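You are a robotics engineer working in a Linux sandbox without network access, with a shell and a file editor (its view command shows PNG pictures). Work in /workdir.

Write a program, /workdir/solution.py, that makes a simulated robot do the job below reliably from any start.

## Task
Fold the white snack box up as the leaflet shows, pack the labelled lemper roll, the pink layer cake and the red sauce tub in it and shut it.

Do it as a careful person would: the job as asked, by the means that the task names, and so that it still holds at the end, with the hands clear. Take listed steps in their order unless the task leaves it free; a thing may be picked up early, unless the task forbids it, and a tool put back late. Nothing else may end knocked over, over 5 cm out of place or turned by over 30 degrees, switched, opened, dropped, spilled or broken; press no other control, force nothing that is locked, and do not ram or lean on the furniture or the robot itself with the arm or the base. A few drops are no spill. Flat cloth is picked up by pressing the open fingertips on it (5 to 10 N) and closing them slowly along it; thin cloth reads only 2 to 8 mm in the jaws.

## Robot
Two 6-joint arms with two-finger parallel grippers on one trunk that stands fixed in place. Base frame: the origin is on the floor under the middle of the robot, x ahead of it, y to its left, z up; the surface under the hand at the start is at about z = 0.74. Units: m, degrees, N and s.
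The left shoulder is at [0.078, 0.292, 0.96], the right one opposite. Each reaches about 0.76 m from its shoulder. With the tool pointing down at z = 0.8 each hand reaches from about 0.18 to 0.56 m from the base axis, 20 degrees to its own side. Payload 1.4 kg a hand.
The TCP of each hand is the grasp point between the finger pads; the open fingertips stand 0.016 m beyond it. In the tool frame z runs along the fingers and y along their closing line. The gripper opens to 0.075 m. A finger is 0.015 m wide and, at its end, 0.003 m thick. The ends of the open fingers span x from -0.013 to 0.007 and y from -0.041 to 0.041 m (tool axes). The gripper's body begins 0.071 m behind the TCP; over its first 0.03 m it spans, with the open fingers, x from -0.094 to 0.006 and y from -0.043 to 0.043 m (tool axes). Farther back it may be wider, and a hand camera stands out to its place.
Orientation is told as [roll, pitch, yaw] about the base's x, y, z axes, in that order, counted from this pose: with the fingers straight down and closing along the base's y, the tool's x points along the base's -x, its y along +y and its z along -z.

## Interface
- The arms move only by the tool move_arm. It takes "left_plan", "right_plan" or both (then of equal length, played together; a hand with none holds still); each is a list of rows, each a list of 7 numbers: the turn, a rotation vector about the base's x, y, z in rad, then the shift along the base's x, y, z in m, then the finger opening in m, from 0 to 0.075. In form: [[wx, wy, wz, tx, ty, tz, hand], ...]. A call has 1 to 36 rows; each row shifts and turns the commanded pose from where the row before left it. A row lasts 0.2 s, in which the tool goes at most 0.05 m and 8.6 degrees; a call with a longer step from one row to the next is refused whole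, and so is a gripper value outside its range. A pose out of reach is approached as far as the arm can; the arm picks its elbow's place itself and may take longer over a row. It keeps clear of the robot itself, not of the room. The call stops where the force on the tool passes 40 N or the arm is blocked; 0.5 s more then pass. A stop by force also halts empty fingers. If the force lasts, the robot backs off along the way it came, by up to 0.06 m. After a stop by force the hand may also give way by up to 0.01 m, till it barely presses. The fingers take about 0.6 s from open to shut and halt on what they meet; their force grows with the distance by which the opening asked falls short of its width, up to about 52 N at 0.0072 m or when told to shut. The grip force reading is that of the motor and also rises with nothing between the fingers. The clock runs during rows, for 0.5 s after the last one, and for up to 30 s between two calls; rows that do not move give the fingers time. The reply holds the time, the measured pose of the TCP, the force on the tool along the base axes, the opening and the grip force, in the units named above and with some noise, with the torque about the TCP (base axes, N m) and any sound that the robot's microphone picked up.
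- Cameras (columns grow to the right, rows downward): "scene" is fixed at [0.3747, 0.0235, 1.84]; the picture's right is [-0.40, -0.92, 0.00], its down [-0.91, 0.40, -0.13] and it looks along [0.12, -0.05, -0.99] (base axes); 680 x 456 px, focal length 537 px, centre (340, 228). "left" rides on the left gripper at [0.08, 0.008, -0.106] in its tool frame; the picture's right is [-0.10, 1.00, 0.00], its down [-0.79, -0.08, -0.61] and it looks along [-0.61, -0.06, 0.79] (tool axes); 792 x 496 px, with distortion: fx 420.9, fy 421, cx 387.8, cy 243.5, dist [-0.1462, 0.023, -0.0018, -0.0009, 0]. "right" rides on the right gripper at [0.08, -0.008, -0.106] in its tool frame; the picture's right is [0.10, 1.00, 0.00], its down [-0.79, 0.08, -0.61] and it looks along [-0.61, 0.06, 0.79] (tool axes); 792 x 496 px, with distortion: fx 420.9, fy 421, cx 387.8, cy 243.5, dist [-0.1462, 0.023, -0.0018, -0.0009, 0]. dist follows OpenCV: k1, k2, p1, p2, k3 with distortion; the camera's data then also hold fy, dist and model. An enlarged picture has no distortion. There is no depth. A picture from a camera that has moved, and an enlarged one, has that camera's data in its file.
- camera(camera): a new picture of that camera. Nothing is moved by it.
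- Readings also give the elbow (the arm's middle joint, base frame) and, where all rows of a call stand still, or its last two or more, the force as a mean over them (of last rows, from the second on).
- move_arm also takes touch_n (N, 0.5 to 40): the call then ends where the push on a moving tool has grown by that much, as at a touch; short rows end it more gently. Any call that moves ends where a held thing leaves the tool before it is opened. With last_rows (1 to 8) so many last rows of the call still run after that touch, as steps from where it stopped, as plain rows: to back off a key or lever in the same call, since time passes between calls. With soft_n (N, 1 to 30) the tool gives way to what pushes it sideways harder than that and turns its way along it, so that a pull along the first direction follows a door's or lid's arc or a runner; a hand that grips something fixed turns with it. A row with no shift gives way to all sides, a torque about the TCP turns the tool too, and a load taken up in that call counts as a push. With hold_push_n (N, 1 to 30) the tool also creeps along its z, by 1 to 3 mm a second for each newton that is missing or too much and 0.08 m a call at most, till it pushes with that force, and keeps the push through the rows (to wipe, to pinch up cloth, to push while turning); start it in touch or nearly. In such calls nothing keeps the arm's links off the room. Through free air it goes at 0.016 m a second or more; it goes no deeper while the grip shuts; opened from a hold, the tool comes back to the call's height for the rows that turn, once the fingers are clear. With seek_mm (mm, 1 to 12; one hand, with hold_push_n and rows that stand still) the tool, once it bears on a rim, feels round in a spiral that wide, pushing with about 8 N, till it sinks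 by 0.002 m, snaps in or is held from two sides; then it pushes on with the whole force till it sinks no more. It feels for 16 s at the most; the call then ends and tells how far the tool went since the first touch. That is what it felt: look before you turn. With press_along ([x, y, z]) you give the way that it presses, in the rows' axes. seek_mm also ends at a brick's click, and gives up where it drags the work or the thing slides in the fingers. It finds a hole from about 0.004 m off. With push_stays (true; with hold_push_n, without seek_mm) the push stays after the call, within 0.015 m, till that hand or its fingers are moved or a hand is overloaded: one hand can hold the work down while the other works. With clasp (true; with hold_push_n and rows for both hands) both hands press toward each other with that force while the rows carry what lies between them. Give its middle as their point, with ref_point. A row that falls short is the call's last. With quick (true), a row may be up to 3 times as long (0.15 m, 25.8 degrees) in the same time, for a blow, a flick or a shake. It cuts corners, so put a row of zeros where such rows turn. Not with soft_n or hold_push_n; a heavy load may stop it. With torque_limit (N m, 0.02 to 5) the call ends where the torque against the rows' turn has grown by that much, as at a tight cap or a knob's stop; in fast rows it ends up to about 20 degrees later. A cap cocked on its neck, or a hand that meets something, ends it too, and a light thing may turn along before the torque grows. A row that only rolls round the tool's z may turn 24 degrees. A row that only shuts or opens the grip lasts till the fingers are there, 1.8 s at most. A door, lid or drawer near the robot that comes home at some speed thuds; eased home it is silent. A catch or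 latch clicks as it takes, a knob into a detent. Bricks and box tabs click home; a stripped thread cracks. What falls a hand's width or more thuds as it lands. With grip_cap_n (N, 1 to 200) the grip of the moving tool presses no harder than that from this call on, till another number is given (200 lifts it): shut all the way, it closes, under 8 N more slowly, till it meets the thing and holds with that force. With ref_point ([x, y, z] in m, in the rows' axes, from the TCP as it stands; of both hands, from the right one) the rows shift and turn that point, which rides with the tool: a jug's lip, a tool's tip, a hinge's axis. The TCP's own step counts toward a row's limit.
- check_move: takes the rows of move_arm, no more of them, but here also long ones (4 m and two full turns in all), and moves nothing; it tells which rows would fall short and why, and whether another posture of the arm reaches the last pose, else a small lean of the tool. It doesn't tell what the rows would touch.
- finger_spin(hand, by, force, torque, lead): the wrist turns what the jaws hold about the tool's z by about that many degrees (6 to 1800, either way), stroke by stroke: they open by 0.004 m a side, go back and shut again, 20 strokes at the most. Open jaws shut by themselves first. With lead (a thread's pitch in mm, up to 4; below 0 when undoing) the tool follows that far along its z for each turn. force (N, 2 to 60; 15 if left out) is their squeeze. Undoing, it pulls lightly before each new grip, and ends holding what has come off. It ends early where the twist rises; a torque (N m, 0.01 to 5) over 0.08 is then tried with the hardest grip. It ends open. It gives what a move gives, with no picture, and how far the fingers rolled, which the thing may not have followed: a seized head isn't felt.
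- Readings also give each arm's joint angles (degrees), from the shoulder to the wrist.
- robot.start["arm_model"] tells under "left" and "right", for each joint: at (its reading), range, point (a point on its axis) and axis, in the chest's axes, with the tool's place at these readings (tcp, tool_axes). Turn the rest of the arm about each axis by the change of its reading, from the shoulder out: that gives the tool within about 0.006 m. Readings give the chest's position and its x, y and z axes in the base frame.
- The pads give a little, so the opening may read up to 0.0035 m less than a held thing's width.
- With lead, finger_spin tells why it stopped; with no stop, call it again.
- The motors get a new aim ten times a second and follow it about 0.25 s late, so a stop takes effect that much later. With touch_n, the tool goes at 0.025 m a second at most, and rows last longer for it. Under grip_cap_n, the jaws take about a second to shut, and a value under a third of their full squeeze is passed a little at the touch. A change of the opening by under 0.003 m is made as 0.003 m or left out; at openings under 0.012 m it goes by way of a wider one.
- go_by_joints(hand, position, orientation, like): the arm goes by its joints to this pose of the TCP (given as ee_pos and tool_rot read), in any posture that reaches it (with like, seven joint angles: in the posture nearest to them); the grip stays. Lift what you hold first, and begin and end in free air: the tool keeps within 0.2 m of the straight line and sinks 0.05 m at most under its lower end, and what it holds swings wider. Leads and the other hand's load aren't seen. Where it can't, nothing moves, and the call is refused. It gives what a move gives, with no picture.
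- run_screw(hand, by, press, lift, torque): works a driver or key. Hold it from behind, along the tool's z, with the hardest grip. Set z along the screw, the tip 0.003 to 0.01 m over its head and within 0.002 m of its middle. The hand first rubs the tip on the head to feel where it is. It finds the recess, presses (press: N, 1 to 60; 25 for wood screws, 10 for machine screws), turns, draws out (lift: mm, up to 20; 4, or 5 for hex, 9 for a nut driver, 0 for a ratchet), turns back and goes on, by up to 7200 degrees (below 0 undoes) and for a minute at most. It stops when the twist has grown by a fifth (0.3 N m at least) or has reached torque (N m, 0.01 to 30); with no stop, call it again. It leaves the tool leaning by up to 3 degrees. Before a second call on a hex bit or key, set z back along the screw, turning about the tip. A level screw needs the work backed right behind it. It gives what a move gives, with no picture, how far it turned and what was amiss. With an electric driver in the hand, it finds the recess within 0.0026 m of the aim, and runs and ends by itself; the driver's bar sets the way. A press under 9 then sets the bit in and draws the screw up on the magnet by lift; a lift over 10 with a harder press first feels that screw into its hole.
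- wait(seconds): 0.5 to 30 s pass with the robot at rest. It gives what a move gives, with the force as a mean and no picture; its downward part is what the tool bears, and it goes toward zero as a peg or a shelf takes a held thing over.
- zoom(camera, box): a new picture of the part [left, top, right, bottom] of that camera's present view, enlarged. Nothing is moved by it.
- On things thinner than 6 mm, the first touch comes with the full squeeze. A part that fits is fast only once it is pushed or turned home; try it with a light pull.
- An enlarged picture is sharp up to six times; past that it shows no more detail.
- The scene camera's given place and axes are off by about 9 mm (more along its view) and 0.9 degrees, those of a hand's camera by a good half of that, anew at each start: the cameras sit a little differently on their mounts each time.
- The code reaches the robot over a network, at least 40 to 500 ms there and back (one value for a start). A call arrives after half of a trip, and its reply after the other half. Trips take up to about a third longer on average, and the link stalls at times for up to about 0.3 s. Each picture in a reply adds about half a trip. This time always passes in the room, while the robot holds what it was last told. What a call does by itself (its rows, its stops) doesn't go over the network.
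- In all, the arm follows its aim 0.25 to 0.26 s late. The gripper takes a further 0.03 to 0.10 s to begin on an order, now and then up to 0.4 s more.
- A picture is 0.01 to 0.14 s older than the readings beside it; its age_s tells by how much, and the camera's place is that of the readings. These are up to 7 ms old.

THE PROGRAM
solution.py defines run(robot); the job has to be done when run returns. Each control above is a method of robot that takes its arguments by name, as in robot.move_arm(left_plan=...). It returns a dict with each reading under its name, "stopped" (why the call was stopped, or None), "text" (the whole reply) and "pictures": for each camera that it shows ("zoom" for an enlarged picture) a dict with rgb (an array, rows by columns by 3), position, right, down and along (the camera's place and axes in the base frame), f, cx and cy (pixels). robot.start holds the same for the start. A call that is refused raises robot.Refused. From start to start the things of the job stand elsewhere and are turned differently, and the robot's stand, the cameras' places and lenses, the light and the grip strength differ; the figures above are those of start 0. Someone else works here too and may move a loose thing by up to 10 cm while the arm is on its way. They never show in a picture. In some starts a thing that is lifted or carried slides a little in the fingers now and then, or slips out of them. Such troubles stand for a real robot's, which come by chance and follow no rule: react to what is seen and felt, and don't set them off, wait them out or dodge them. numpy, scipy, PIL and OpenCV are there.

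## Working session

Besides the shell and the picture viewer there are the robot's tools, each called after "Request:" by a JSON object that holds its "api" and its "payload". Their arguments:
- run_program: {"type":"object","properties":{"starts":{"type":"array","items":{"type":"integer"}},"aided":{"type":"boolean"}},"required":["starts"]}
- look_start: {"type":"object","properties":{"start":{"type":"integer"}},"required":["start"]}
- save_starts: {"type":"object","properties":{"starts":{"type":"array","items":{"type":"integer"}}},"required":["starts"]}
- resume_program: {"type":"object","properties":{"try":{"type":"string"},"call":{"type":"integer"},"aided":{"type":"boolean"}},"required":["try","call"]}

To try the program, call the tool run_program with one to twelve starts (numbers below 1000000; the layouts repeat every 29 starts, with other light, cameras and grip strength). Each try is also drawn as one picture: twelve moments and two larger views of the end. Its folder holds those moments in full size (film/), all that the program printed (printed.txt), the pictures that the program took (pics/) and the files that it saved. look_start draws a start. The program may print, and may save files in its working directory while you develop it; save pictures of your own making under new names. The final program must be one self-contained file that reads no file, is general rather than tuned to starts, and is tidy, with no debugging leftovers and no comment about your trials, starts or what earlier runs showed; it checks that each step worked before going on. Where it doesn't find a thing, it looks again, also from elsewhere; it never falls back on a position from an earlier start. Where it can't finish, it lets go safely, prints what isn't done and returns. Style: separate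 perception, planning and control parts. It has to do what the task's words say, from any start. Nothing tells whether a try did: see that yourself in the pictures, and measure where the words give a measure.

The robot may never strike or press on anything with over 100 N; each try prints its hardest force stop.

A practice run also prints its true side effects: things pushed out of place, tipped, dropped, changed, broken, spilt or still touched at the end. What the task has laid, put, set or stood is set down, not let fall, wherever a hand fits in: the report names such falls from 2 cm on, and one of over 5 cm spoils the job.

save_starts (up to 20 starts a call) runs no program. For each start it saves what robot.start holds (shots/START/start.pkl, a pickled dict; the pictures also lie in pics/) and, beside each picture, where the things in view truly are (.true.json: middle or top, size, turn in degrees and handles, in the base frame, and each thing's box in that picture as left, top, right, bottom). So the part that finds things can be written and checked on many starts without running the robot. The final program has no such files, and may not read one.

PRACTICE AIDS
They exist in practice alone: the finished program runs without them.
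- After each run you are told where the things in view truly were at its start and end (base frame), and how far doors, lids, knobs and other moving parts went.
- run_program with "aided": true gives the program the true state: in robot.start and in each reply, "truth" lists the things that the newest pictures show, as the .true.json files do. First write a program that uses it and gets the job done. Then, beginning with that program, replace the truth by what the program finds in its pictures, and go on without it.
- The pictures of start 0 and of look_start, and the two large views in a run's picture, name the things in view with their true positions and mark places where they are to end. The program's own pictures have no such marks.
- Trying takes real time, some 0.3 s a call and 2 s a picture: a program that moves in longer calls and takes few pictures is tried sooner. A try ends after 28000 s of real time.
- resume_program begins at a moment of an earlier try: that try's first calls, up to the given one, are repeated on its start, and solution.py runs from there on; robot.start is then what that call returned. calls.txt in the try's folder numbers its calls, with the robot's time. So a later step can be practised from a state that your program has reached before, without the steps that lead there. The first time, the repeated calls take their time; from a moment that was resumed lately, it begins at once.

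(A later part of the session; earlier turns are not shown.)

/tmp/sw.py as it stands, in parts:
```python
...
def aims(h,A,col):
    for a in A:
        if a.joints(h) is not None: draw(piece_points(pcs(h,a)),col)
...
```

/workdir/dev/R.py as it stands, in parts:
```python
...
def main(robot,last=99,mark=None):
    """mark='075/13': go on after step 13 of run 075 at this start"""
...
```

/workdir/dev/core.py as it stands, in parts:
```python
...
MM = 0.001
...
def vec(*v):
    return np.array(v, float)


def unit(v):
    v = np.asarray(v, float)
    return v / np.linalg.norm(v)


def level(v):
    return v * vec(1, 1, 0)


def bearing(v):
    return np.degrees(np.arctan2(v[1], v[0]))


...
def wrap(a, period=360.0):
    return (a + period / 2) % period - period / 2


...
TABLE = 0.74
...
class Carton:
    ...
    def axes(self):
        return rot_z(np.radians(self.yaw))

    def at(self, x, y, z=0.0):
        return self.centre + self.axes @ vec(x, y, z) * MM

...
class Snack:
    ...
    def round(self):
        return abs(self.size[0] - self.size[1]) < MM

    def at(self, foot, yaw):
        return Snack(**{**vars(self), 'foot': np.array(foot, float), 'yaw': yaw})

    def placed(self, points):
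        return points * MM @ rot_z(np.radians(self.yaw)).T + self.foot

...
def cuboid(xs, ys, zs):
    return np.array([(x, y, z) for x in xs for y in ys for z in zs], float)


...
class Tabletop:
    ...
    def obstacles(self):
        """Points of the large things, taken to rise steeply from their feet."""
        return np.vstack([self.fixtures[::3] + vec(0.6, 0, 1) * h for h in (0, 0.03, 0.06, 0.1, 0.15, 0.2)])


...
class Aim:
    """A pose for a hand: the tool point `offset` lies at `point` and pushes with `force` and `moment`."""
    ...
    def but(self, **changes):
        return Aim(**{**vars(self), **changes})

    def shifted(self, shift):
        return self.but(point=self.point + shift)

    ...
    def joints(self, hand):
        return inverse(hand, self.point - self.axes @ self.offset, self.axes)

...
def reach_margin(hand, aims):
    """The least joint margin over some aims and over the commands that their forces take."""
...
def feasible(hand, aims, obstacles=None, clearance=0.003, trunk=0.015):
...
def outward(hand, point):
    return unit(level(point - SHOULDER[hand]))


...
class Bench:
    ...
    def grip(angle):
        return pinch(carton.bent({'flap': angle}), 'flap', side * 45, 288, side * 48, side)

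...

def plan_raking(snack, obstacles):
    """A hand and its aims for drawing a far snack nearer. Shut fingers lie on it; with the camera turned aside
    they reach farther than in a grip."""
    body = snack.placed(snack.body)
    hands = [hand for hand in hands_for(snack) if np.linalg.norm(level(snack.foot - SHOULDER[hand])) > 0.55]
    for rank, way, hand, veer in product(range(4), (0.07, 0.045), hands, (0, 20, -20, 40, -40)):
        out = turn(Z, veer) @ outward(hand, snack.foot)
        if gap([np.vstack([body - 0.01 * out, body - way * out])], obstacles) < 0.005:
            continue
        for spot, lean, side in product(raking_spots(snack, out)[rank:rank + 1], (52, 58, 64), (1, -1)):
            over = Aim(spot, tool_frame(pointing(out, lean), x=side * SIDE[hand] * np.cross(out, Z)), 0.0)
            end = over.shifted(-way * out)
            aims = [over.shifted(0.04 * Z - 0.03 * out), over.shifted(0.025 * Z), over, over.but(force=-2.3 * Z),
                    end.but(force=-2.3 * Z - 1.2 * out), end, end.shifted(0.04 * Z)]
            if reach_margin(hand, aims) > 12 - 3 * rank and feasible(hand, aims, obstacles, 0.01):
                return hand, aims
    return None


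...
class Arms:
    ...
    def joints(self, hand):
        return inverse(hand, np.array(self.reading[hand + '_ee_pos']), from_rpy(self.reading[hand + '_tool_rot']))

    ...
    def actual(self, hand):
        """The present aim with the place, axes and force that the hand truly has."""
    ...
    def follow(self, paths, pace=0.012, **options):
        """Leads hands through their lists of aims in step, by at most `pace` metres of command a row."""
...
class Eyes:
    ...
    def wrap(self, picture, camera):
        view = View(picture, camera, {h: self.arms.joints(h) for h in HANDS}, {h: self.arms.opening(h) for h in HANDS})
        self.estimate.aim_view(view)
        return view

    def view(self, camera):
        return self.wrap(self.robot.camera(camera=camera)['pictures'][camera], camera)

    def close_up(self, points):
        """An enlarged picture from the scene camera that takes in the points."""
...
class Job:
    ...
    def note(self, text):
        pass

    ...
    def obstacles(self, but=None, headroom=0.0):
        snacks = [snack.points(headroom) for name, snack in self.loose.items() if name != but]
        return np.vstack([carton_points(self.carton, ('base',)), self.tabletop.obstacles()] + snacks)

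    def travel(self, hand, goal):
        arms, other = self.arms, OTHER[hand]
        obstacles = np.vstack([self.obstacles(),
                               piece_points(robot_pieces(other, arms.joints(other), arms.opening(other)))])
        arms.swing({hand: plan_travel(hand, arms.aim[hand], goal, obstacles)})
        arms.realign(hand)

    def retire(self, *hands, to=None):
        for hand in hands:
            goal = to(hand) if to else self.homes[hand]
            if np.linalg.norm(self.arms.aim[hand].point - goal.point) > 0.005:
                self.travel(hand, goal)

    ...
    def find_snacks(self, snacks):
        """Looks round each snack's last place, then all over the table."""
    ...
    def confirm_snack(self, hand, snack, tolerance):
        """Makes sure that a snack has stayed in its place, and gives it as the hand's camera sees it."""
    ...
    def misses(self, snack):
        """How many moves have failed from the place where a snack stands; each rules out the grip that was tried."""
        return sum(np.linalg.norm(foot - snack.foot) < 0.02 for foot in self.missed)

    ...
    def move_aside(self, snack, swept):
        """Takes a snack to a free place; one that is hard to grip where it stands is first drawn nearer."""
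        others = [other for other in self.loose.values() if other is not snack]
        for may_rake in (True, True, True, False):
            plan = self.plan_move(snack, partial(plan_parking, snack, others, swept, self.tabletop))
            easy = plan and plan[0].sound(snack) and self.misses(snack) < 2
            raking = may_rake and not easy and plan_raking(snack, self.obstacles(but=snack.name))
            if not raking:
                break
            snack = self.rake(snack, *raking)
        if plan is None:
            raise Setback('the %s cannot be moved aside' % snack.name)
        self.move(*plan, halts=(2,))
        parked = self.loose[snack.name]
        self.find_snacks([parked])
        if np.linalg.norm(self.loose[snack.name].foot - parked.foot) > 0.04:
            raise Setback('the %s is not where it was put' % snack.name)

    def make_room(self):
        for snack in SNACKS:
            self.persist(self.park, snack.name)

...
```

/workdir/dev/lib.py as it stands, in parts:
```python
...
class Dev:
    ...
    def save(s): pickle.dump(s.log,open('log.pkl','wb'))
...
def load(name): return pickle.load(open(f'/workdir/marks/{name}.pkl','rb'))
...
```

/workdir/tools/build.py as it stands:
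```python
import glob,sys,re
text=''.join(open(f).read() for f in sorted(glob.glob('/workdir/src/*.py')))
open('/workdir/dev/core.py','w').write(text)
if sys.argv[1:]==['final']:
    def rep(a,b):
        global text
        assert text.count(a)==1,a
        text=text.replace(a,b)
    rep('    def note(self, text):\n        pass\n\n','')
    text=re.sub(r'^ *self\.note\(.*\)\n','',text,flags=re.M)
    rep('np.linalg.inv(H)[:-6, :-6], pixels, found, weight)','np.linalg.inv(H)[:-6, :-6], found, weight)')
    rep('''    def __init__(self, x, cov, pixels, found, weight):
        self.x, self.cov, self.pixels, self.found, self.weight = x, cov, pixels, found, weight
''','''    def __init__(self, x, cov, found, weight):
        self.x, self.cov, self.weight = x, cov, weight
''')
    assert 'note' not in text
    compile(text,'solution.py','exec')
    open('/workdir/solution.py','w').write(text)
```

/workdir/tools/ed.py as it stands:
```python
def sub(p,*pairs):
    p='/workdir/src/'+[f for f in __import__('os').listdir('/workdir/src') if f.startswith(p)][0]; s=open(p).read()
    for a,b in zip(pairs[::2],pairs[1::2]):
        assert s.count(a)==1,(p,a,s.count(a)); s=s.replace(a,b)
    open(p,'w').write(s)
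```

Request:
{"api": "resume_program", "payload": {"try": "149_start285", "call": 63, "aided": true}}

```text
start 285: the program ran to its end; ended at 405 s after 191 calls; force stops 0; side effects: none; picture: runs/151_start285/film.png
truly, at the start (base frame, m): white snack box middle [0.46, -0.228, 0.741], turned -72.0 degrees; labelled lemper roll middle [0.509, 0.155, 0.757], turned 0.0 degrees; white snack box inside top [0.464, -0.226, 0.743], turned -72.0 degrees; pink layer cake middle [0.685, 0.034, 0.751], turned -47.0 degrees; red sauce tub middle [0.491, -0.54, 0.753], turned 104.0 degrees; white snack box front wall middle [0.371, -0.257, 0.741], turned to 0.0 degrees (shut 90.0, open 0.0); white snack box right front ear middle [0.41, -0.373, 0.741], turned to -0.0 degrees (shut 90.0, open 0.0); white snack box left front ear middle [0.334, -0.14, 0.741], turned to -0.0 degrees (shut 90.0, open 0.0); white snack box right outer wall middle [0.501, -0.352, 0.741], turned to 0.0 degrees (shut 90.0, open 0.0); white snack box right wall top middle [0.512, -0.386, 0.741], turned to 0.0 degrees (shut 90.0, open 0.0); white snack box left outer wall middle [0.42, -0.103, 0.741], turned to 0.0 degrees (shut 90.0, open 0.0); white snack box right inner wall middle [0.523, -0.42, 0.741], turned to 0.0 degrees (shut 90.0, open 0.0); white snack box left wall top middle [0.409, -0.069, 0.741], turned to 0.0 degrees (shut 90.0, open 0.0); white snack box back wall middle [0.55, -0.199, 0.741], turned to -0.0 degrees (shut 90.0, open 0.0); white snack box right back ear middle [0.586, -0.316, 0.741], turned to 0.0 degrees (shut 90.0, open 0.0); white snack box left inner wall middle [0.398, -0.035, 0.741], turned to 0.0 degrees (shut 90.0, open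 0.0)
truly, at the end (base frame, m): white snack box middle [0.441, 0.012, 0.742], turned -1.0 degrees; labelled lemper roll middle [0.56, 0.348, 0.757], turned 6.0 degrees; white snack box inside top [0.441, 0.016, 0.743], turned -1.0 degrees; pink layer cake middle [0.404, -0.459, 0.751], turned -172.0 degrees; red sauce tub middle [0.491, -0.54, 0.753], turned 104.0 degrees; white snack box left lid wing middle [0.333, 0.201, 0.742], turned to 0.0 degrees (shut 90.0, open 0.0); white snack box tuck flap middle [0.446, 0.287, 0.742], turned to 0.0 degrees (shut 90.0, open 0.0); white snack box lid middle [0.444, 0.198, 0.741], turned to 0.0 degrees (shut 90.0, open 0.0); white snack box left front ear middle [0.316, -0.078, 0.742], turned to 0.0 degrees (shut 90.0, open 0.0); white snack box left back ear middle [0.32, 0.107, 0.742], turned to 0.0 degrees (shut 90.0, open 0.0); white snack box front wall middle [0.439, -0.082, 0.741], turned to 0.0 degrees (shut 90.0, open 0.0); white snack box back wall middle [0.442, 0.106, 0.742], turned to -0.0 degrees (shut 90.0, open 0.0); white snack box right lid wing middle [0.555, 0.197, 0.742], turned to 0.0 degrees (shut 90.0, open 0.0); white snack box left inner wall middle [0.238, 0.016, 0.741], turned to 0.1 degrees (shut 90.0, open 0.0); white snack box left wall top middle [0.274, 0.015, 0.741], turned to -0.1 degrees (shut 90.0, open 0.0); white snack box left outer wall middle [0.31, 0.014, 0.742], turned to -0.0 degrees (shut 90.0, open 0.0)
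truly, parts that move: white snack box front wall turns from 90 (shut) to 0 (open) degrees: 0 at the start, 0 to 0 on the way, 0 at the end; white snack box right front ear turns from 90 (shut) to 0 (open) degrees: -0 at the start, -0 to 0.1 on the way, 0.1 at the end; white snack box left front ear turns from 90 (shut) to 0 (open) degrees: -0 at the start, -0 to -0 on the way, 0 at the end; white snack box right outer wall turns from 90 (shut) to 0 (open) degrees: 0 at the start, 0 to 0 on the way, 0 at the end; white snack box right wall top turns from 90 (shut) to 0 (open) degrees: 0 at the start, 0 to 0 on the way, -0 at the end; white snack box left outer wall turns from 90 (shut) to 0 (open) degrees: 0 at the start, 0 to 0 on the way, -0 at the end; white snack box right inner wall turns from 90 (shut) to 0 (open) degrees: 0 at the start, 0 to 0 on the way, 0 at the end; white snack box left wall top turns from 90 (shut) to 0 (open) degrees: 0 at the start, -0.1 to 0 on the way, -0.1 at the end
ok | setbacks 0 | lid=0.0 flap=0.0
```

```bash
cd /workdir && cat runs/151_start285/log.txt | cut -c1-260
```

```text
== 0 find the box and the snacks
[1s 0.82 w181][2s 0.86 w387][3l 0.82 w281][4l 0.86 w214][5l 0.83 w222][6r 0.86 w320][7r 0.80 w285][8r 0.86 w249]#33 snacks [0.8, 0.41, 0.95] roll at [560 348] err(19,-20,-3) z0 tilt0 cake at [759  11] err(13,-24,-1) z0 tilt0  tub at [ 491 -540] err(-14,-13,0) 
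MARK 0 call 33 t=130
side -1
== 1 lay the blank out
[9s 0.83 w178][10s 0.85 w384]#38 snacks [0.78] roll at [560 348] err(18,-19,1) z0 tilt0 open [75.0, 75.0]
[11s 0.83 w178][12s 0.86 w384]#41 snacks [0.86] cake at [759  11] err(5,-25,-2) z0 tilt0 open [75.0, 75.0]
#43 seen 0.85 open [75.0, 8.4]
#45 set down raked cake at [759  11] err(-5,-19,-3) z0 tilt0 open [75.0, 0.4]
#47 snacks [0.86] cake at [759  11] err(5,-25,-2) z0 tilt0 open [75.0, 75.0]
#49 seen 0.85 open [75.0, 8.4]
#51 set down raked cake at [759  11] err(-3,-20,-4) z0 tilt0 open [75.0, 0.4]
#53 snacks [0.87] cake at [759  11] err(5,-25,-2) z0 tilt0 open [75.0, 75.0]
#55 seen 0.85 open [75.0, 15.4]
#57 set down raked cake at [695 -11] err(61,2,-3) z0 tilt0 open [75.0, 0.4]
#59 snacks [0.85] cake at [695 -11] err(4,-23,-2) z0 tilt0 open [75.0, 75.0]
#61 seen 0.57 open [75.0, 66.0]
#63 seen 0.48 cake at [695 -11] err(-4,-21,-1) z0 tilt0 open [75.0, 69.1]
#66 gripped cake at [695 -11] err(-6,-23,-2) z0 tilt0 open [75.0, 29.7]
#67 has force 3.2 share 0.32 open [75.0, 29.7]
#70 has force 2.8 share 0.42 cake at [ 403 -458] err(286,424,-60) z25 tilt1 open [75.0, 29.5]
#72 set down cake at [ 406 -460] err(283,426,-59) z0 tilt0 open [75.0, 29.5]
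#83 snacks [0.88] cake at [ 404 -459] err(-10,-9,-1) z0 tilt0 open [75.0, 74.6]
[13s 0.83 w178][14s 0.85 w386]#96 snacks [0.94]  tub at [ 491 -540] err(-14,-12,0) z0 tilt0 open [75.0, 74.6]
[15s 0.83 w179][16s 0.85 w388]#100 blank r(103,-228,192)F(-0,0,-1)o75 box d(-11,5,2) | 
[17s 0.86 w234]#104 slid r(-64,116,2)F(-2,2,-7)o0 box d(-112,19,25) | 
[18s 0.79 w182][19s 0.83 w376]#109 blank box d(-11,7,2) | 
[20s 0.78 w231]#113 slid l(-232,145,4)F(-4,-1,-6)o0 r(15,49,0)F(-1,2,-5)o0 box d(-76,56,27) | 
[21s 0.77 w183][22s 0.81 w374]#118 blank box d(-10,10,2) | 
[23s 0.77 w241]#122 slid r(69,14,1)F(1,2,-6)o0 box d(-37,51,20) | 
[24s 0.75 w184][25s 0.79 w363]#127 blank box d(-8,13,2) | 
[26s 0.75 w247]#131 slid l(45,233,4)F(-3,2,-5)o0 r(34,-85,-1)F(2,2,-6)o0 box d(-4,19,5) | 
[27s 0.76 w184][28s 0.80 w364]#136 blank box d(-7,13,2) | 
[29s 0.76 w184][30s 0.80 w364]#139 snacks [0.79] roll at [560 348] err(19,-18,1) z0 tilt0 open [75.0, 74.8]
[31s 0.76 w184][32s 0.80 w364]#150 snacks [0.88] cake at [ 404 -459] err(-10,-9,-1) z0 tilt0 open [75.0, 74.8]
[33s 0.76 w184][34s 0.80 w364]#163 snacks [0.93]  tub at [ 491 -540] err(-15,-12,0) z0 tilt0 open [75.0, 74.8]
[35l 0.84 w299][36l 0.68 w301][37l 0.86 w187][38l 0.85 w173][39l 0.77 w319][40r 0.84 w245][41r 0.71 w349][42r 0.86 w175][43r 0.82 w228][44r 0.79 w303][45s 0.80 w364]#186 looked box d(-4,18,3) | 
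MARK 1 call 186 t=404
END ok | 
```

```bash
cd /workdir && ls runs/151_start285 runs/151_start285/pics | head -80; cat tools/montage.py; sed -n 60,125p runs/151_start285/calls.txt | tr '\n' ';'
```

```text
runs/151_start285:
0.pkl
1.pkl
calls.txt
film
film.png
fit01.jpg
fit02.jpg
fit03.jpg
fit04.jpg
fit05.jpg
fit06.jpg
fit07.jpg
fit08.jpg
fit09.jpg
fit10.jpg
fit11.jpg
fit12.jpg
fit13.jpg
fit14.jpg
fit15.jpg
fit16.jpg
fit17.jpg
fit18.jpg
fit19.jpg
fit20.jpg
fit21.jpg
fit22.jpg
fit23.jpg
fit24.jpg
fit25.jpg
fit26.jpg
fit27.jpg
fit28.jpg
fit29.jpg
fit30.jpg
fit31.jpg
fit32.jpg
fit33.jpg
fit34.jpg
fit35.jpg
fit36.jpg
fit37.jpg
fit38.jpg
fit39.jpg
fit40.jpg
fit41.jpg
fit42.jpg
fit43.jpg
fit44.jpg
fit45.jpg
log.txt
map.png
pics
printed.txt
solution.py

runs/151_start285/pics:
077_zoom.json
077_zoom.png
079_left.json
079_left.png
080_right.json
080_right.png
081_scene.json
081_scene.png
083_scene.json
083_scene.png
084_zoom.json
084_zoom.png
088_left.json
088_left.png
090_left.json
090_left.png
093_left.json
093_left.png
098_right.json
098_right.png
100_right.json
100_right.png
import sys, numpy as np
from PIL import Image, ImageDraw
def montage(files, out, cols, scale=1.0, labels=None):
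    ims=[Image.open(f).convert('RGB') if isinstance(f,str) else Image.fromarray(f) for f in files]
    w=int(max(i.width for i in ims)*scale); h=int(max(i.height for i in ims)*scale)
    rows=(len(ims)+cols-1)//cols
    M=Image.new('RGB',(w*cols,h*rows))
    d=ImageDraw.Draw(M)
    for k,i in enumerate(ims):
        M.paste(i.resize((int(i.width*scale),int(i.height*scale)),Image.LANCZOS),((k%cols)*w,(k//cols)*h))
        t=labels[k] if labels else (files[k][-40:] if isinstance(files[k],str) else str(k))
        d.text(((k%cols)*w+3,(k//cols)*h+3),t,fill=(255,255,0),stroke_width=1,stroke_fill=(0,0,0))
    M.save(out)
if __name__=='__main__':
    montage(sys.argv[4:],sys.argv[1],int(sys.argv[2]),float(sys.argv[3]))
60 85.5 s zoom;61 86.9 s camera;62 87.2 s zoom;63 87.5 s zoom;64 88.8 s wait;65 88.9 s camera;66 89.2 s camera;67 89.4 s camera;68 90.4 s move_arm;69 90.5 s camera;70 91.1 s zoom;71 94.8 s move_arm;72 95.7 s go_by_joints;73 95.8 s camera;74 99.1 s move_arm;75 99.3 s camera;76 104.0 s move_arm;77 104.1 s camera;78 108.0 s move_arm;79 109.9 s move_arm;80 110.8 s go_by_joints;81 111.0 s camera;82 113.8 s move_arm;83 114.0 s camera;84 117.5 s move_arm;85 117.7 s camera;86 120.1 s move_arm;87 120.2 s camera;88 120.5 s camera;89 122.2 s zoom;90 122.9 s zoom;91 123.4 s zoom;92 124.2 s camera;93 125.0 s camera;94 127.6 s move_arm;95 130.0 s move_arm;96 130.2 s zoom;97 130.8 s zoom;98 131.5 s zoom;99 132.2 s camera;100 133.0 s camera;101 135.9 s move_arm;102 138.3 s move_arm;103 138.4 s camera;104 138.8 s zoom;105 139.2 s zoom;106 139.8 s camera;107 140.3 s zoom;108 140.7 s zoom;109 147.1 s move_arm;110 147.3 s camera;111 155.6 s move_arm;112 157.0 s move_arm;113 161.0 s move_arm;114 161.2 s zoom;115 167.5 s move_arm;116 167.7 s camera;117 176.0 s move_arm;118 177.2 s move_arm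;119 181.2 s move_arm;120 181.4 s zoom;121 187.2 s move_arm;122 187.4 s camera;123 195.6 s move_arm;124 196.9 s move_arm;125 200.9 s move_arm;
```

View /workdir/runs/151_start285/film.png

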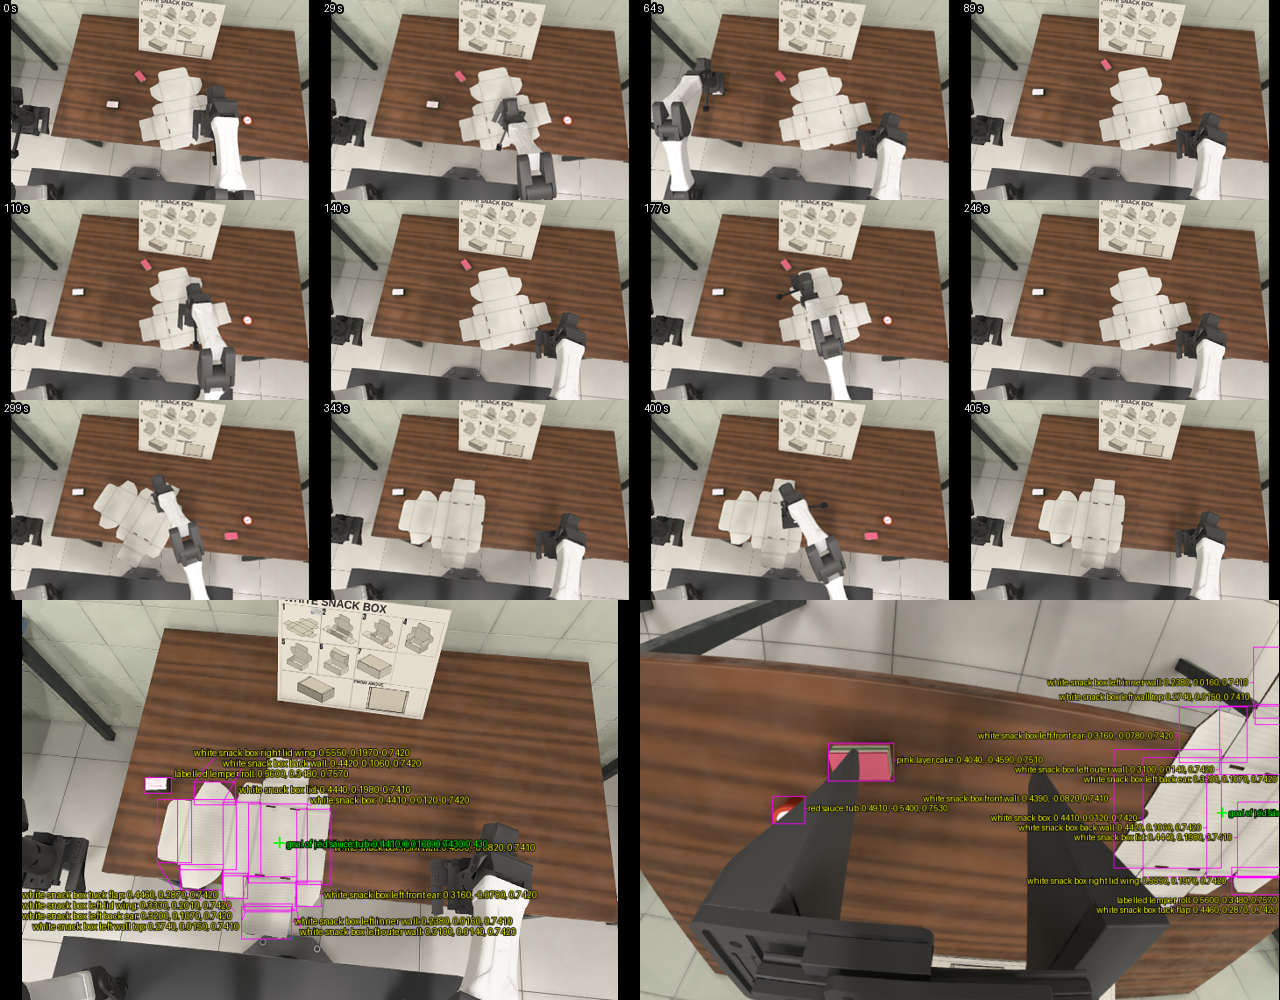

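```bash
cd /workdir && cat > solution.py <<'EOF'
import sys,os; sys.path.insert(0,'/workdir/dev')
from R import *
def rake(self,snack,hand,aims):
    self.travel(hand, aims[0])
    shift = self.confirm_snack(hand, snack, 0.03).foot - snack.foot
    out=unit(level(aims[2].point-aims[5].point)) if 'unit' in globals() else None
    s=self.loose[snack.name]; ax=np.array([out,np.cross(Z,out),Z]).T
    print('plan',hand,'spot',(aims[2].point-snack.foot)@ax*1e3,'lean',np.degrees(np.arccos(-aims[2].axes[2,2])),'way',np.linalg.norm(aims[2].point-aims[5].point),'snack yaw vs out',wrap(snack.yaw-bearing(out),180),'shift',shift*1e3,'margin',reach_margin(hand,[a.shifted(shift) for a in aims]))
    for i,aim in enumerate(aims[1:]):
        self.arms.follow({hand:[aim.shifted(shift)]},pace=0.008)
        a=self.arms.actual(hand); print('   ',i+1,'at',(a.point-s.foot)@ax*1e3,'F',a.force@ax,'elbow',np.degrees(self.arms.joints(hand)))
        if i in (2,3):
            Image.fromarray(self.eyes.view(hand).rgb.astype(np.uint8)).save('rake%d_%d.png'%(self.arms.robot.n,i))
            Image.fromarray(self.eyes.close_up(s.foot+cuboid((-0.08,0.08),(-0.08,0.08),(0,))).rgb.astype(np.uint8)).save('rakez%d_%d.png'%(self.arms.robot.n,i))
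    self.note('set down raked')
    self.retire(hand)
    self.find_snacks([snack])
    return self.loose[snack.name]
Job.rake=rake
Job.lay_out=lambda self:self.make_room()
def run(robot): main(robot,last=1,mark='151/0')
EOF
grep -n "^def unit\|^def level\|^def reach_margin" -A6 dev/core.py; grep -n "class Aim" -A75 dev/core.py; grep -n "def drawn_in" -A12 dev/core.py; grep -n "self.rgb" dev/core.py | head
```

```text
31:def unit(v):
32-    v = np.asarray(v, float)
33-    return v / np.linalg.norm(v)
34-
35-
36:def level(v):
37-    return v * vec(1, 1, 0)
38-
39-
40-def bearing(v):
41-    return np.degrees(np.arctan2(v[1], v[0]))
42-
--
1019:def reach_margin(hand, aims):
1020-    """The least joint margin over some aims and over the commands that their forces take."""
1021-    margins = []
1022-    for aim in aims:
1023-        q = aim.joints(hand)
1024-        margins += [joint_margin(q)] + ([] if q is None else [joint_margin(aim.command(hand, q))])
1025-    return min(margins)
964:class Aim:
965-    """A pose for a hand: the tool point `offset` lies at `point` and pushes with `force` and `moment`."""
966-
967-    def __init__(self, point, axes, opening, offset=TIP, force=0 * Z, moment=0 * Z):
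968-        self.point, self.axes, self.opening = point, axes, opening
969-        self.offset, self.force, self.moment = offset, force, moment
970-
971-    def but(self, **changes):
972-        return Aim(**{**vars(self), **changes})
973-
974-    def shifted(self, shift):
975-        return self.but(point=self.point + shift)
976-
977-    def turned(self, centre, axis, degrees):
978-        R = turn(axis, degrees)
979-        return self.but(point=centre + R @ (self.point - centre), axes=R @ self.axes)
980-
981-    def relaxed(self):
982-        return self.but(force=0 * Z, moment=0 * Z)
983-
984-    def withdrawn(self, distance):
985-        return self.relaxed().shifted(-distance * self.axes[:, 2])
986-
987-    def towards(self, other, share):
988-        mixed = {k: v + share * (vars(other)[k] - v) for k, v in vars(self).items()}
989-        return Aim(**{**mixed, 'axes': exp_rot(share * log_rot(other.axes @ self.axes.T)) @ self.axes})
990-
991-    def joints(self, hand):
992-        return inverse(hand, self.point - self.axes @ self.offset, self.axes)
993-
994-    def torques(self, hand, q):
995-        return jacobian(hand, q).T @ np.r_[self.force, self.moment + np.cross(self.axes @ self.offset, self.force)]
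996-
997-    def command(self, hand, q):
998-        """The joint angles to ask for, so that the soft joints stand at q and give the force."""
999-        if not (self.force.any() or self.moment.any()):
1000-            return q
1001-        return q + self.torques(hand, q) * (1 / JOINT_STIFFNESS + JOINT_GIVE)
1002-
1003-
1004-def aim_of(hand, q, opening):
1005-    p, R = forward(hand, q)
1006-    return Aim(p + R @ TIP, R, opening)
1007-
1008-
1009-def pad(opening, side):
1010-    """The end of one finger's pad in the tool frame; side is the sign of that finger's y."""
1011-    return TIP + Y * side * opening / 2
1012-
1013-
1014-def pointing(heading, lean):
1015-    """The direction that is `lean` degrees from straight down toward a level heading."""
1016-    return unit(heading) * sind(lean) - Z * cosd(lean)
1017-
1018-
1019-def reach_margin(hand, aims):
1020-    """The least joint margin over some aims and over the commands that their forces take."""
1021-    margins = []
1022-    for aim in aims:
1023-        q = aim.joints(hand)
1024-        margins += [joint_margin(q)] + ([] if q is None else [joint_margin(aim.command(hand, q))])
1025-    return min(margins)
1026-
1027-
1028-def drawn_in(hand, aim):
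1029-    """An aim and its stand-ins ever nearer to the shoulder, for a pose at the end of the arm's reach."""
1030-    return (aim.shifted(-back * outward(hand, aim.point)) for back in np.arange(0, 0.025, 0.003))
1031-
1032-
1033-def trunk_margin(hand, q, opening):
1034-    """How far the hand and wrist stay ahead of the space that the robot keeps for its own trunk."""
1035-    corners = np.vstack(robot_pieces(hand, q, opening)[:-2])
1036-    return np.min(corners[corners[:, 2] < 1.03, 0], initial=1.0) - 0.18
1037-
1038-
1039-def feasible(hand, aims, obstacles=None, clearance=0.003, trunk=0.015):
1028:def drawn_in(hand, aim):
1029-    """An aim and its stand-ins ever nearer to the shoulder, for a pose at the end of the arm's reach."""
1030-    return (aim.shifted(-back * outward(hand, aim.point)) for back in np.arange(0, 0.025, 0.003))
1031-
1032-
1033-def trunk_margin(hand, q, opening):
1034-    """How far the hand and wrist stay ahead of the space that the robot keeps for its own trunk."""
1035-    corners = np.vstack(robot_pieces(hand, q, opening)[:-2])
1036-    return np.min(corners[corners[:, 2] < 1.03, 0], initial=1.0) - 0.18
1037-
1038-
1039-def feasible(hand, aims, obstacles=None, clearance=0.003, trunk=0.015):
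1040-    if reach_margin(hand, aims) < 5:
428:        self.rgb = np.asarray(picture['rgb'])
436:        self.size = vec(*self.rgb.shape[1::-1])
437:        self.shade = cv2.GaussianBlur(self.rgb[..., 1:].mean(2).astype(np.float32), (0, 0), 0.6)
466:        mask = np.zeros(self.rgb.shape[:2], np.uint8)
```

Request:
{"api": "resume_program", "payload": {"try": "151_start285", "call": 100, "aided": true}}

```text
start 285: the program ran to its end; ended at 259 s after 80 calls; force stops 0; side effects: none; picture: runs/152_start285/film.png
truly, at the start (base frame, m): white snack box middle [0.46, -0.228, 0.741], turned -72.0 degrees; labelled lemper roll middle [0.509, 0.155, 0.757], turned 0.0 degrees; white snack box inside top [0.464, -0.226, 0.743], turned -72.0 degrees; pink layer cake middle [0.685, 0.034, 0.751], turned -47.0 degrees; red sauce tub middle [0.491, -0.54, 0.753], turned 104.0 degrees; white snack box front wall middle [0.371, -0.257, 0.741], turned to 0.0 degrees (shut 90.0, open 0.0); white snack box right front ear middle [0.41, -0.373, 0.741], turned to -0.0 degrees (shut 90.0, open 0.0); white snack box left front ear middle [0.334, -0.14, 0.741], turned to -0.0 degrees (shut 90.0, open 0.0); white snack box right outer wall middle [0.501, -0.352, 0.741], turned to 0.0 degrees (shut 90.0, open 0.0); white snack box right wall top middle [0.512, -0.386, 0.741], turned to 0.0 degrees (shut 90.0, open 0.0); white snack box left outer wall middle [0.42, -0.103, 0.741], turned to 0.0 degrees (shut 90.0, open 0.0); white snack box right inner wall middle [0.523, -0.42, 0.741], turned to 0.0 degrees (shut 90.0, open 0.0); white snack box left wall top middle [0.409, -0.069, 0.741], turned to 0.0 degrees (shut 90.0, open 0.0); white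 snack box back wall middle [0.55, -0.199, 0.741], turned to -0.0 degrees (shut 90.0, open 0.0); white snack box right back ear middle [0.586, -0.316, 0.741], turned to 0.0 degrees (shut 90.0, open 0.0); white snack box left inner wall middle [0.398, -0.035, 0.741], turned to 0.0 degrees (shut 90.0, open 0.0)
truly, at the end (base frame, m): white snack box middle [0.46, -0.228, 0.741], turned -72.0 degrees; labelled lemper roll middle [0.56, 0.348, 0.757], turned 6.0 degrees; white snack box inside top [0.464, -0.226, 0.743], turned -72.0 degrees; pink layer cake middle [0.35, 0.377, 0.751], turned 73.0 degrees; red sauce tub middle [0.491, -0.54, 0.753], turned 104.0 degrees; white snack box left front ear middle [0.334, -0.14, 0.741], turned to -0.0 degrees (shut 90.0, open 0.0); white snack box left outer wall middle [0.42, -0.103, 0.741], turned to 0.0 degrees (shut 90.0, open 0.0); white snack box left wall top middle [0.409, -0.069, 0.741], turned to 0.0 degrees (shut 90.0, open 0.0); white snack box front wall middle [0.371, -0.257, 0.741], turned to 0.0 degrees (shut 90.0, open 0.0); white snack box left inner wall middle [0.398, -0.035, 0.741], turned to 0.0 degrees (shut 90.0, open 0.0); white snack box left back ear middle [0.511, -0.083, 0.741], turned to 0.0 degrees (shut 90.0, open 0.0); white snack box back wall middle [0.55, -0.199, 0.741], turned to -0.0 degrees (shut 90.0, open 0.0); white snack box right front ear middle [0.41, -0.373, 0.741], turned to -0.0 degrees (shut 90.0, open 0.0); white snack box right outer wall middle [0.501, -0.352, 0.741], turned to 0.0 degrees (shut 90.0, open 0.0); white snack box left lid wing middle [0.604, -0.064, 0.741], turned to 0.0 degrees (shut 90.0, open 0.0); white snack box right wall top middle [0.512, -0.386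, 0.741], turned to 0.0 degrees (shut 90.0, open 0.0)
truly, parts that move: white snack box front wall turns from 90 (shut) to 0 (open) degrees: 0 at the start, 0 to 0 on the way, 0 at the end; white snack box right front ear turns from 90 (shut) to 0 (open) degrees: -0 at the start, -0 to -0 on the way, -0 at the end; white snack box left front ear turns from 90 (shut) to 0 (open) degrees: -0 at the start, -0 to -0 on the way, -0 at the end; white snack box right outer wall turns from 90 (shut) to 0 (open) degrees: 0 at the start, 0 to 0 on the way, 0 at the end; white snack box right wall top turns from 90 (shut) to 0 (open) degrees: 0 at the start, 0 to 0 on the way, 0 at the end; white snack box left outer wall turns from 90 (shut) to 0 (open) degrees: 0 at the start, 0 to 0 on the way, 0 at the end; white snack box right inner wall turns from 90 (shut) to 0 (open) degrees: 0 at the start, 0 to 0 on the way, 0 at the end; white snack box left wall top turns from 90 (shut) to 0 (open) degrees: 0 at the start, 0 to 0 on the way, 0 at the end
ok | setbacks 0 | lid=-0.0 flap=-0.0?
```

```bash
cd /workdir && cut -c1-220 runs/152_start285/log.txt; ls runs/152_start285/rake*; rm -f view/a.png; python3 tools/montage.py view/a.png 4 0.45 $(ls runs/152_start285/rake[0-9]*.png runs/152_start285/rakez*.png)
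```

```text
== 1 lay the blank out
[1s 0.83 w178][2s 0.85 w384]#38 snacks [0.78] roll at [560 348] err(18,-19,-0) z0 tilt0 cake at [759  11] err(13,-24,-1) z0 tilt0  tub at [ 491 -540] err(-14,-13,0) z0 tilt0 open [75.0, 75.0]
[3s 0.83 w178][4s 0.86 w384]#41 snacks [0.86] cake at [759  11] err(5,-25,-3) z0 tilt0 open [75.0, 75.0]
#43 seen 0.85 open [75.0, 15.2]
plan right spot [-15.5   0.   22. ] lean 57.99999999999999 way 0.06999999999999999 snack yaw vs out -74.88721238906456 shift [-6.3  4.4  0. ] margin 12.21006546357372
    1 at [-17.8  -1.6  46. ] F [ 2.5  0.4 -1.2] elbow [19.5 81.  38.9 -1.  85.  87.3]
    2 at [-14.2  -1.6  26.2] F [ 1.6  0.3 -0.9] elbow [19.5 85.8 34.6 -1.9 85.  87.3]
    3 at [-15.5  -0.9  20.1] F [-1.5 -0.1 -1.6] elbow [19.6 86.2 35.3 -2.5 85.2 87.6]
    4 at [-84.2   1.2  21.8] F [-3.7 -0.4 -1. ] elbow [ 19.4  66.3  78.2 -25.3  84.9  87.3]
    5 at [-86.9   2.4  21.1] F [ 0.4 -0.1 -0.3] elbow [ 19.4  65.9  78.9 -26.1  84.7  87.3]
    6 at [-86.5   1.2  59.9] F [-0.6 -0.2  0.3] elbow [ 19.3  60.1  80.2 -21.4  84.7  87.3]
#53 set down raked cake at [693 -12] err(65,2,-2) z0 tilt0 open [75.0, 0.4]
#55 snacks [0.85] cake at [693 -12] err(5,-23,-1) z0 tilt0 open [75.0, 75.0]
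#57 seen 0.85 open [0.4, 75.0]
plan left spot [21.6  0.  22. ] lean 58.00000000000001 way 0.06999999999999999 snack yaw vs out -3.0251961038048307 shift [0.8 1.8 0. ] margin 15.051275182731857
    1 at [23.6  0.7 55.8] F [ 3.4  1.1 -2. ] elbow [  24.9   80.8   39.4    6.1   71.5 -106.1]
    2 at [22.3  0.2 25.5] F [ 2.7  0.9 -1.3] elbow [  24.9   85.1   36.9    5.    71.6 -106.2]
    3 at [19.5 -0.  21.4] F [ 2.7  0.8 -3.8] elbow [  24.8   84.7   38.8    3.9   71.7 -106.2]
    4 at [-46.    1.3  24.4] F [-4.1 -1.  -0.9] elbow [  22.2   68.2   75.   -15.7   69.8 -107.8]
    5 at [-47.8  -0.9  23.1] F [-0.3 -0.  -0.2] elbow [  22.3   68.    75.6  -16.7   69.5 -107.7]
    6 at [-48.3  -0.6  57.8] F [-3.5 -1.1  2. ] elbow [  22.2   62.6   76.7  -11.7   69.5 -107.9]
#67 set down raked cake at [653  32] err(46,-65,-1) z0 tilt0 open [0.4, 75.0]
#69 snacks [0.85] cake at [653  32] err(7,-23,-3) z0 tilt0 open [75.0, 75.0]
#71 seen 0.77 open [15.2, 75.0]
plan left spot [31.9  0.  22. ] lean 52.0 way 0.06999999999999999 snack yaw vs out -26.940716321107033 shift [-5.5  0.1  0. ] margin 30.59820279966635
    1 at [27.8  2.3 47.1] F [ 3.2 -0.6 -2.2] elbow [19.3 68.9 60.7  1.4 85.8 82.1]
    2 at [30.6  1.5 23.2] F [ 2.1 -0.4 -1.3] elbow [19.5 72.9 58.4  0.1 85.9 82.2]
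    3 at [31.4  0.7 20.5] F [ 0.  -0.1 -2.1] elbow [19.6 73.5 57.9  0.7 86.2 82.4]
    4 at [-36.7  -2.3  21.5] F [-3.3  0.5 -0.9] elbow [ 19.3  59.8  88.2 -16.   85.7  82.1]
    5 at [-37.9  -2.2  19.9] F [-2.1  0.6  1.4] elbow [ 19.2  59.9  88.3 -16.8  85.4  82.3]
    6 at [-38.2  -3.2  57. ] F [-3.1  0.8  2.3] elbow [ 19.3  54.2  88.7 -11.   85.6  82.3]
#81 set down raked cake at [592  54] err(62,-44,-3) z0 tilt0 open [0.4, 75.0]
#83 snacks [0.86] cake at [592  54] err(7,-20,-3) z0 tilt0 open [75.0, 75.0]
#85 seen 0.80 open [75.0, 75.0]
#87 seen 0.73 cake at [592  54] err(5,-17,-3) z0 tilt0 open [75.0, 75.0]
  NOTE 90 stopped in row 10 (left hand): the held thing left the tool; the commanded pose is now the measured one
#91 gripped cake at [592  54] err(5,-18,-2) z0 tilt0 open [53.9, 75.0]
#92 has force 3.5 share 0.47 open [53.9, 75.0]
#94 has force 3.6 share 0.48 cake at [351 377] err(246,-341,54) z11 tilt1 open [53.9, 75.0]
#96 set down cake at [349 377] err(248,-341,54) z0 tilt0 open [53.9, 75.0]
#100 snacks [0.92] cake at [350 377] err(20,-12,-1) z0 tilt0 open [74.8, 75.0]
[5s 0.83 w178][6s 0.85 w385]#112 snacks [0.94]  tub at [ 491 -540] err(-14,-12,0) z0 tilt0 open [74.8, 75.0]
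MARK 1 call 112 t=258
END ok | 
runs/152_start285/rake47_2.png
runs/152_start285/rake50_3.png
runs/152_start285/rake61_2.png
runs/152_start285/rake64_3.png
runs/152_start285/rake75_2.png
runs/152_start285/rake78_3.png
runs/152_start285/rakez48_2.png
runs/152_start285/rakez51_3.png
runs/152_start285/rakez62_2.png
runs/152_start285/rakez65_3.png
runs/152_start285/rakez76_2.png
runs/152_start285/rakez79_3.png
```

View /workdir/view/a.png

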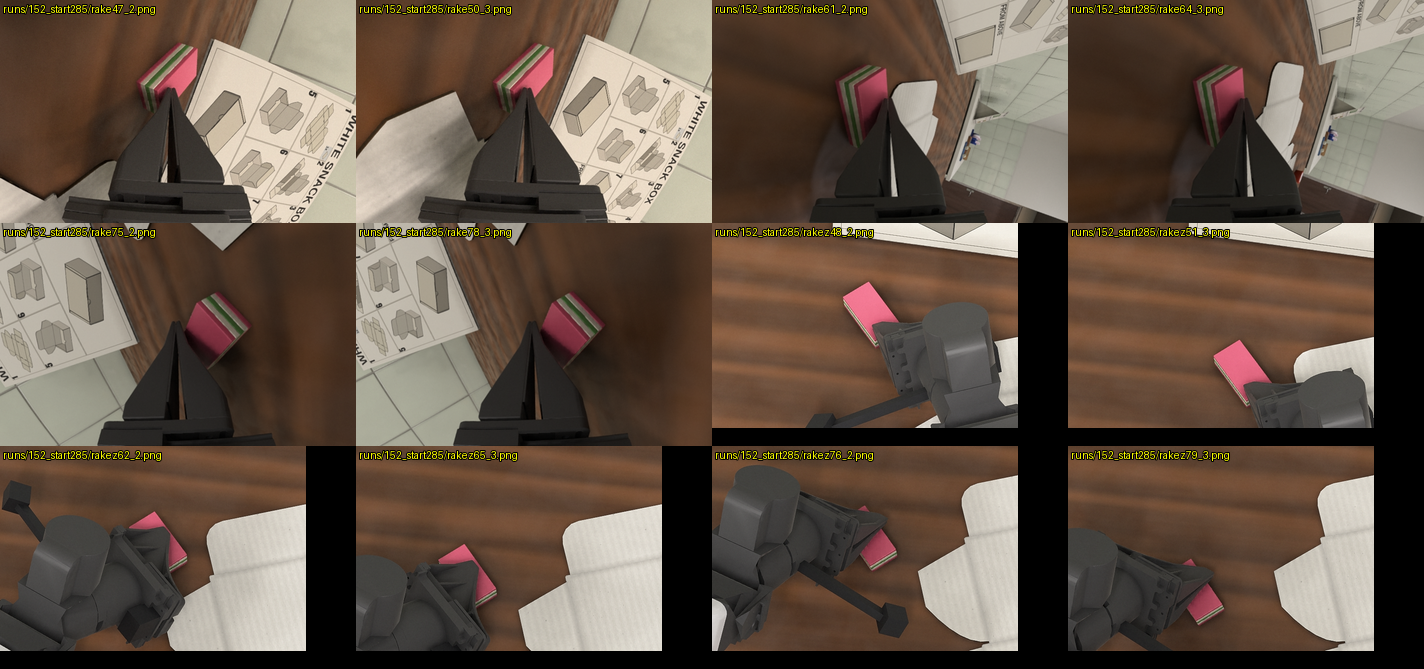

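```bash
cd /workdir && cat > /tmp/t1.py <<'EOF'
import sys; sys.path.insert(0,'/workdir/dev')
from R import *
m=pickle.load(open('/workdir/runs/151_start285/0.pkl','rb')); J=m['J']
s0=J.loose['layer cake']; print(s0.foot,s0.yaw,s0.size)
for dx,dy,dyaw in [(5,-25,-2),(5,-25,-3),(4.6,-25.4,-2),(5.4,-24.6,-2),(8,-25,-2),(2,-25,-2),(15,-25,0),(25,-25,0),(35,-25,0),(45,-25,0)]:
    s=s0.at(vec(0.759+dx*MM,0.011+dy*MM,TABLE),s0.yaw+1+dyaw)
    p=plan_raking(s,J.obstacles(but='layer cake'))
    if not p: print(dx,dy,None); continue
    hand,aims=p; out=unit(level(aims[2].point-aims[5].point)); ax=np.array([out,np.cross(Z,out),Z]).T
    print(dx,dy,dyaw,hand,'spot',(aims[2].point-s.foot)@ax*1e3,'lean',round(np.degrees(np.arccos(-aims[2].axes[2,2]))),'yaw',round(wrap(s.yaw-bearing(out),180)),'veer',round(bearing(out)-bearing(outward(hand,s.foot))),'margin',round(reach_margin(hand,aims),1),np.degrees(aims[2].joints(hand)))
EOF
python3 /tmp/t1.py; grep -n "^JOINT_STIFFNESS\|^JOINT_GIVE\|^JOINT_RANGE\|^SNACKS" -A4 dev/core.py; grep -n "def joint_margin" -A6 dev/core.py
```

```text
[ 0.8 -0.   0.7] 129.45 [0.  0.1 0. ]
5 -25 -2 right spot [-15.6   0.   22. ] lean 58 yaw -74 veer 0 margin 5.5 [18.  90.3 27.5  4.3 86.5 87.8]
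5 -25 -3 right spot [-15.6  -0.   22. ] lean 58 yaw -75 veer 0 margin 5.4 [18.  90.3 27.4  4.4 86.5 87.8]
4.6 -25.4 -2 right spot [-15.6  -0.   22. ] lean 58 yaw -74 veer 0 margin 6.4 [17.9 89.8 28.4  3.8 86.5 87.8]
5.4 -24.6 -2 right spot [-15.6   0.   22. ] lean 64 yaw -74 veer 0 margin 17.1 [ 17.9  87.4  39.1 -10.5  86.2  88.2]
8 -25 -2 right spot [-15.6   0.   22. ] lean 64 yaw -74 veer 0 margin 14.8 [17.8 88.5 36.8 -9.2 86.2 88.2]
2 -25 -2 right spot [ 0.  0. 22.] lean 64 yaw -54 veer -20 margin 9.1 [ 23.7  91.   31.1  -4.4 109.3  99.8]
15 -25 0 right spot [-15.8   0.   22. ] lean 64 yaw -71 veer 0 margin 6.4 [17.7 92.5 28.4 -4.8 86.3 88.2]
25 -25 None
35 -25 None
45 -25 None
106:JOINT_RANGE = np.radians([[-148, 173], [-88, 118], [22, 175], [-88, 88], [2, 178], [-118, 118]])
107:JOINT_STIFFNESS = vec(80, 80, 80, 10, 10, 10)
108:JOINT_GIVE = vec(0.0005, 0.0005, 0.0023, 0.009, 0.012, 0.005)
109-SHOULDER = {hand: vec(0.06, 0.3 * SIDE[hand], 0.96) for hand in HANDS}
110-
111-
112-def arm_links(hand, q):
--
361:SNACKS = [Snack('lemper roll', np.vstack([prism(oblong(38, 60), 7, 27), prism(oblong(26, 58), 0, 34)]),
362-                prism(oblong(29, 56), 34), 'green', 'pale', 2.5),
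363-          Snack('layer cake', prism(oblong(32, 60), 0, 22), prism(oblong(32, 60), 22), 'pink', 'pink', 2.0, 0.003),
364-          Snack('sauce tub', np.vstack([prism(disc(47), 22, 26), prism(disc(40), 0)]),
365-                prism(disc(36), 26), 'red', 'pale', 4.5)]
159:def joint_margin(q):
160-    """Degrees left to the nearest joint limit; below zero out of reach."""
161-    if q is None:
162-        return -99.0
163-    return np.degrees(min((q - JOINT_RANGE[:, 0]).min(), (JOINT_RANGE[:, 1] - q).min()))
164-
165-
```

```bash
cd /workdir && cat tools/ed.py && sed -n 1039,1060p dev/core.py && python3 - <<'EOF'
import sys; sys.path.insert(0,'tools')
from ed import sub
sub('d','''def plan_raking(snack, obstacles):
    """A hand and its aims for drawing a far snack nearer. Shut fingers lie on it; with the camera turned aside
    they reach farther than in a grip."""
    body = snack.placed(snack.body)
''','''def plan_raking(snack, obstacles, misses):
    """A hand and its aims for drawing a far snack nearer. Shut fingers lie on it, more firmly after a miss; with the
    camera turned aside they reach farther than in a grip."""
    body, press = snack.placed(snack.body), -min(2.3 + 0.6 * misses, 3.5) * Z
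''')
sub('d','''    for rank, way, hand, veer in product(range(4), (0.07, 0.045), hands, (0, 20, -20, 40, -40)):''',
'''    for margin, rank, way, hand, veer in product((12, 5), range(4), (0.07, 0.045), hands, (0, 20, -20, 40, -40)):''')
sub('d','(52, 58, 64), (1, -1)):\n            over = Aim(spot','(52, 58, 64, 69), (1, -1)):\n            over = Aim(spot')
sub('d','''            aims = [over.shifted(0.04 * Z - 0.03 * out), over.shifted(0.025 * Z), over, over.but(force=-2.3 * Z),
                    end.but(force=-2.3 * Z - 1.2 * out), end, end.shifted(0.04 * Z)]
            if reach_margin(hand, aims) > 12 - 3 * rank and feasible(hand, aims, obstacles, 0.01):
                return hand, aims''','''            aims = [over.shifted(0.04 * Z - 0.03 * out), over.shifted(0.025 * Z), over, over.but(force=press),
                    end.but(force=press - 1.2 * out), end, end.shifted(0.04 * Z)]
            if reach_margin(hand, aims) > margin and feasible(hand, aims, obstacles, 0.01):
                return hand, aims[:4] + aims[3:4] * 4 + aims[4:]''')
sub('g','''plan_raking(snack, self.obstacles(but=snack.name))''','''plan_raking(snack, self.obstacles(but=snack.name), self.misses(snack))''')
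sub('g','''        shift = self.confirm_snack(hand, snack, 0.03).foot - snack.foot
''','''        shift = self.confirm_snack(hand, snack, 0.03).foot - snack.foot
        self.missed.append(snack.foot)
''')
EOF
python3 tools/build.py; sed -i 's/plan_raking(s,J.obstacles(but=.layer cake.))/plan_raking(s,J.obstacles(but="layer cake"),0)/; s/aims\[5\]/aims[-2]/; s/(25,-25,0),(35,-25,0)/(20,-25,0),(25,-25,0),(30,-25,0),(35,-25,0)/' /tmp/t1.py; time python3 /tmp/t1.py
```

```text
def sub(p,*pairs):
    p='/workdir/src/'+[f for f in __import__('os').listdir('/workdir/src') if f.startswith(p)][0]; s=open(p).read()
    for a,b in zip(pairs[::2],pairs[1::2]):
        assert s.count(a)==1,(p,a,s.count(a)); s=s.replace(a,b)
    open(p,'w').write(s)
def feasible(hand, aims, obstacles=None, clearance=0.003, trunk=0.015):
    if reach_margin(hand, aims) < 5:
        return False
    poses = [(aim, aim.joints(hand)) for aim in aims]
    return (all(trunk_margin(hand, aim.command(hand, q), aim.opening) > trunk for aim, q in poses) and
            (obstacles is None
             or all(room(hand, q, aim.opening, obstacles, clearance) >= clearance for aim, q in poses)))


def gap(pieces, points, beyond=0.06):
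    """How near convex pieces come to points; anything farther than `beyond` counts as that far."""
    least = beyond
    for corners in pieces:
        near = points[((points > corners.min(0) - least) & (points < corners.max(0) + least)).all(1)]
        if len(near):
            planes = ConvexHull(corners).equations
            least = min(least, (near @ planes[:, :3].T + planes[:, 3]).max(1).min())
    return least


def rest_aim(hand):
    return Aim(vec(0.27, 0.40 * SIDE[hand], 0.93), TOOL_DOWN, OPEN)
[ 0.8 -0.   0.7] 129.45 [0.  0.1 0. ]
5 -25 -2 right spot [-15.6   0.   22. ] lean 64 yaw -74 veer 0 margin 17.7 [ 17.9  87.2  39.7 -10.8  86.2  88.1]
5 -25 -3 right spot [-15.6  -0.   22. ] lean 64 yaw -75 veer 0 margin 17.6 [ 17.9  87.2  39.6 -10.7  86.2  88.1]
4.6 -25.4 -2 right spot [-15.6  -0.   22. ] lean 64 yaw -74 veer 0 margin 18.2 [ 17.9  86.9  40.2 -11.   86.2  88.1]
5.4 -24.6 -2 right spot [-15.6   0.   22. ] lean 64 yaw -74 veer 0 margin 17.1 [ 17.9  87.4  39.1 -10.5  86.2  88.2]
8 -25 -2 right spot [-15.6   0.   22. ] lean 64 yaw -74 veer 0 margin 14.8 [17.8 88.5 36.8 -9.2 86.2 88.2]
2 -25 -2 right spot [-15.6   0.   22. ] lean 64 yaw -74 veer 0 margin 20.2 [ 18.   86.   42.2 -12.1  86.2  88.1]
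15 -25 0 right spot [-15.8   0.   22. ] lean 64 yaw -71 veer 0 margin 6.4 [17.7 92.5 28.4 -4.8 86.3 88.2]
20 -25 None
25 -25 None
30 -25 None
35 -25 None
45 -25 None
real	0m3.905s
user	0m4.066s
sys	0m0.036s
```

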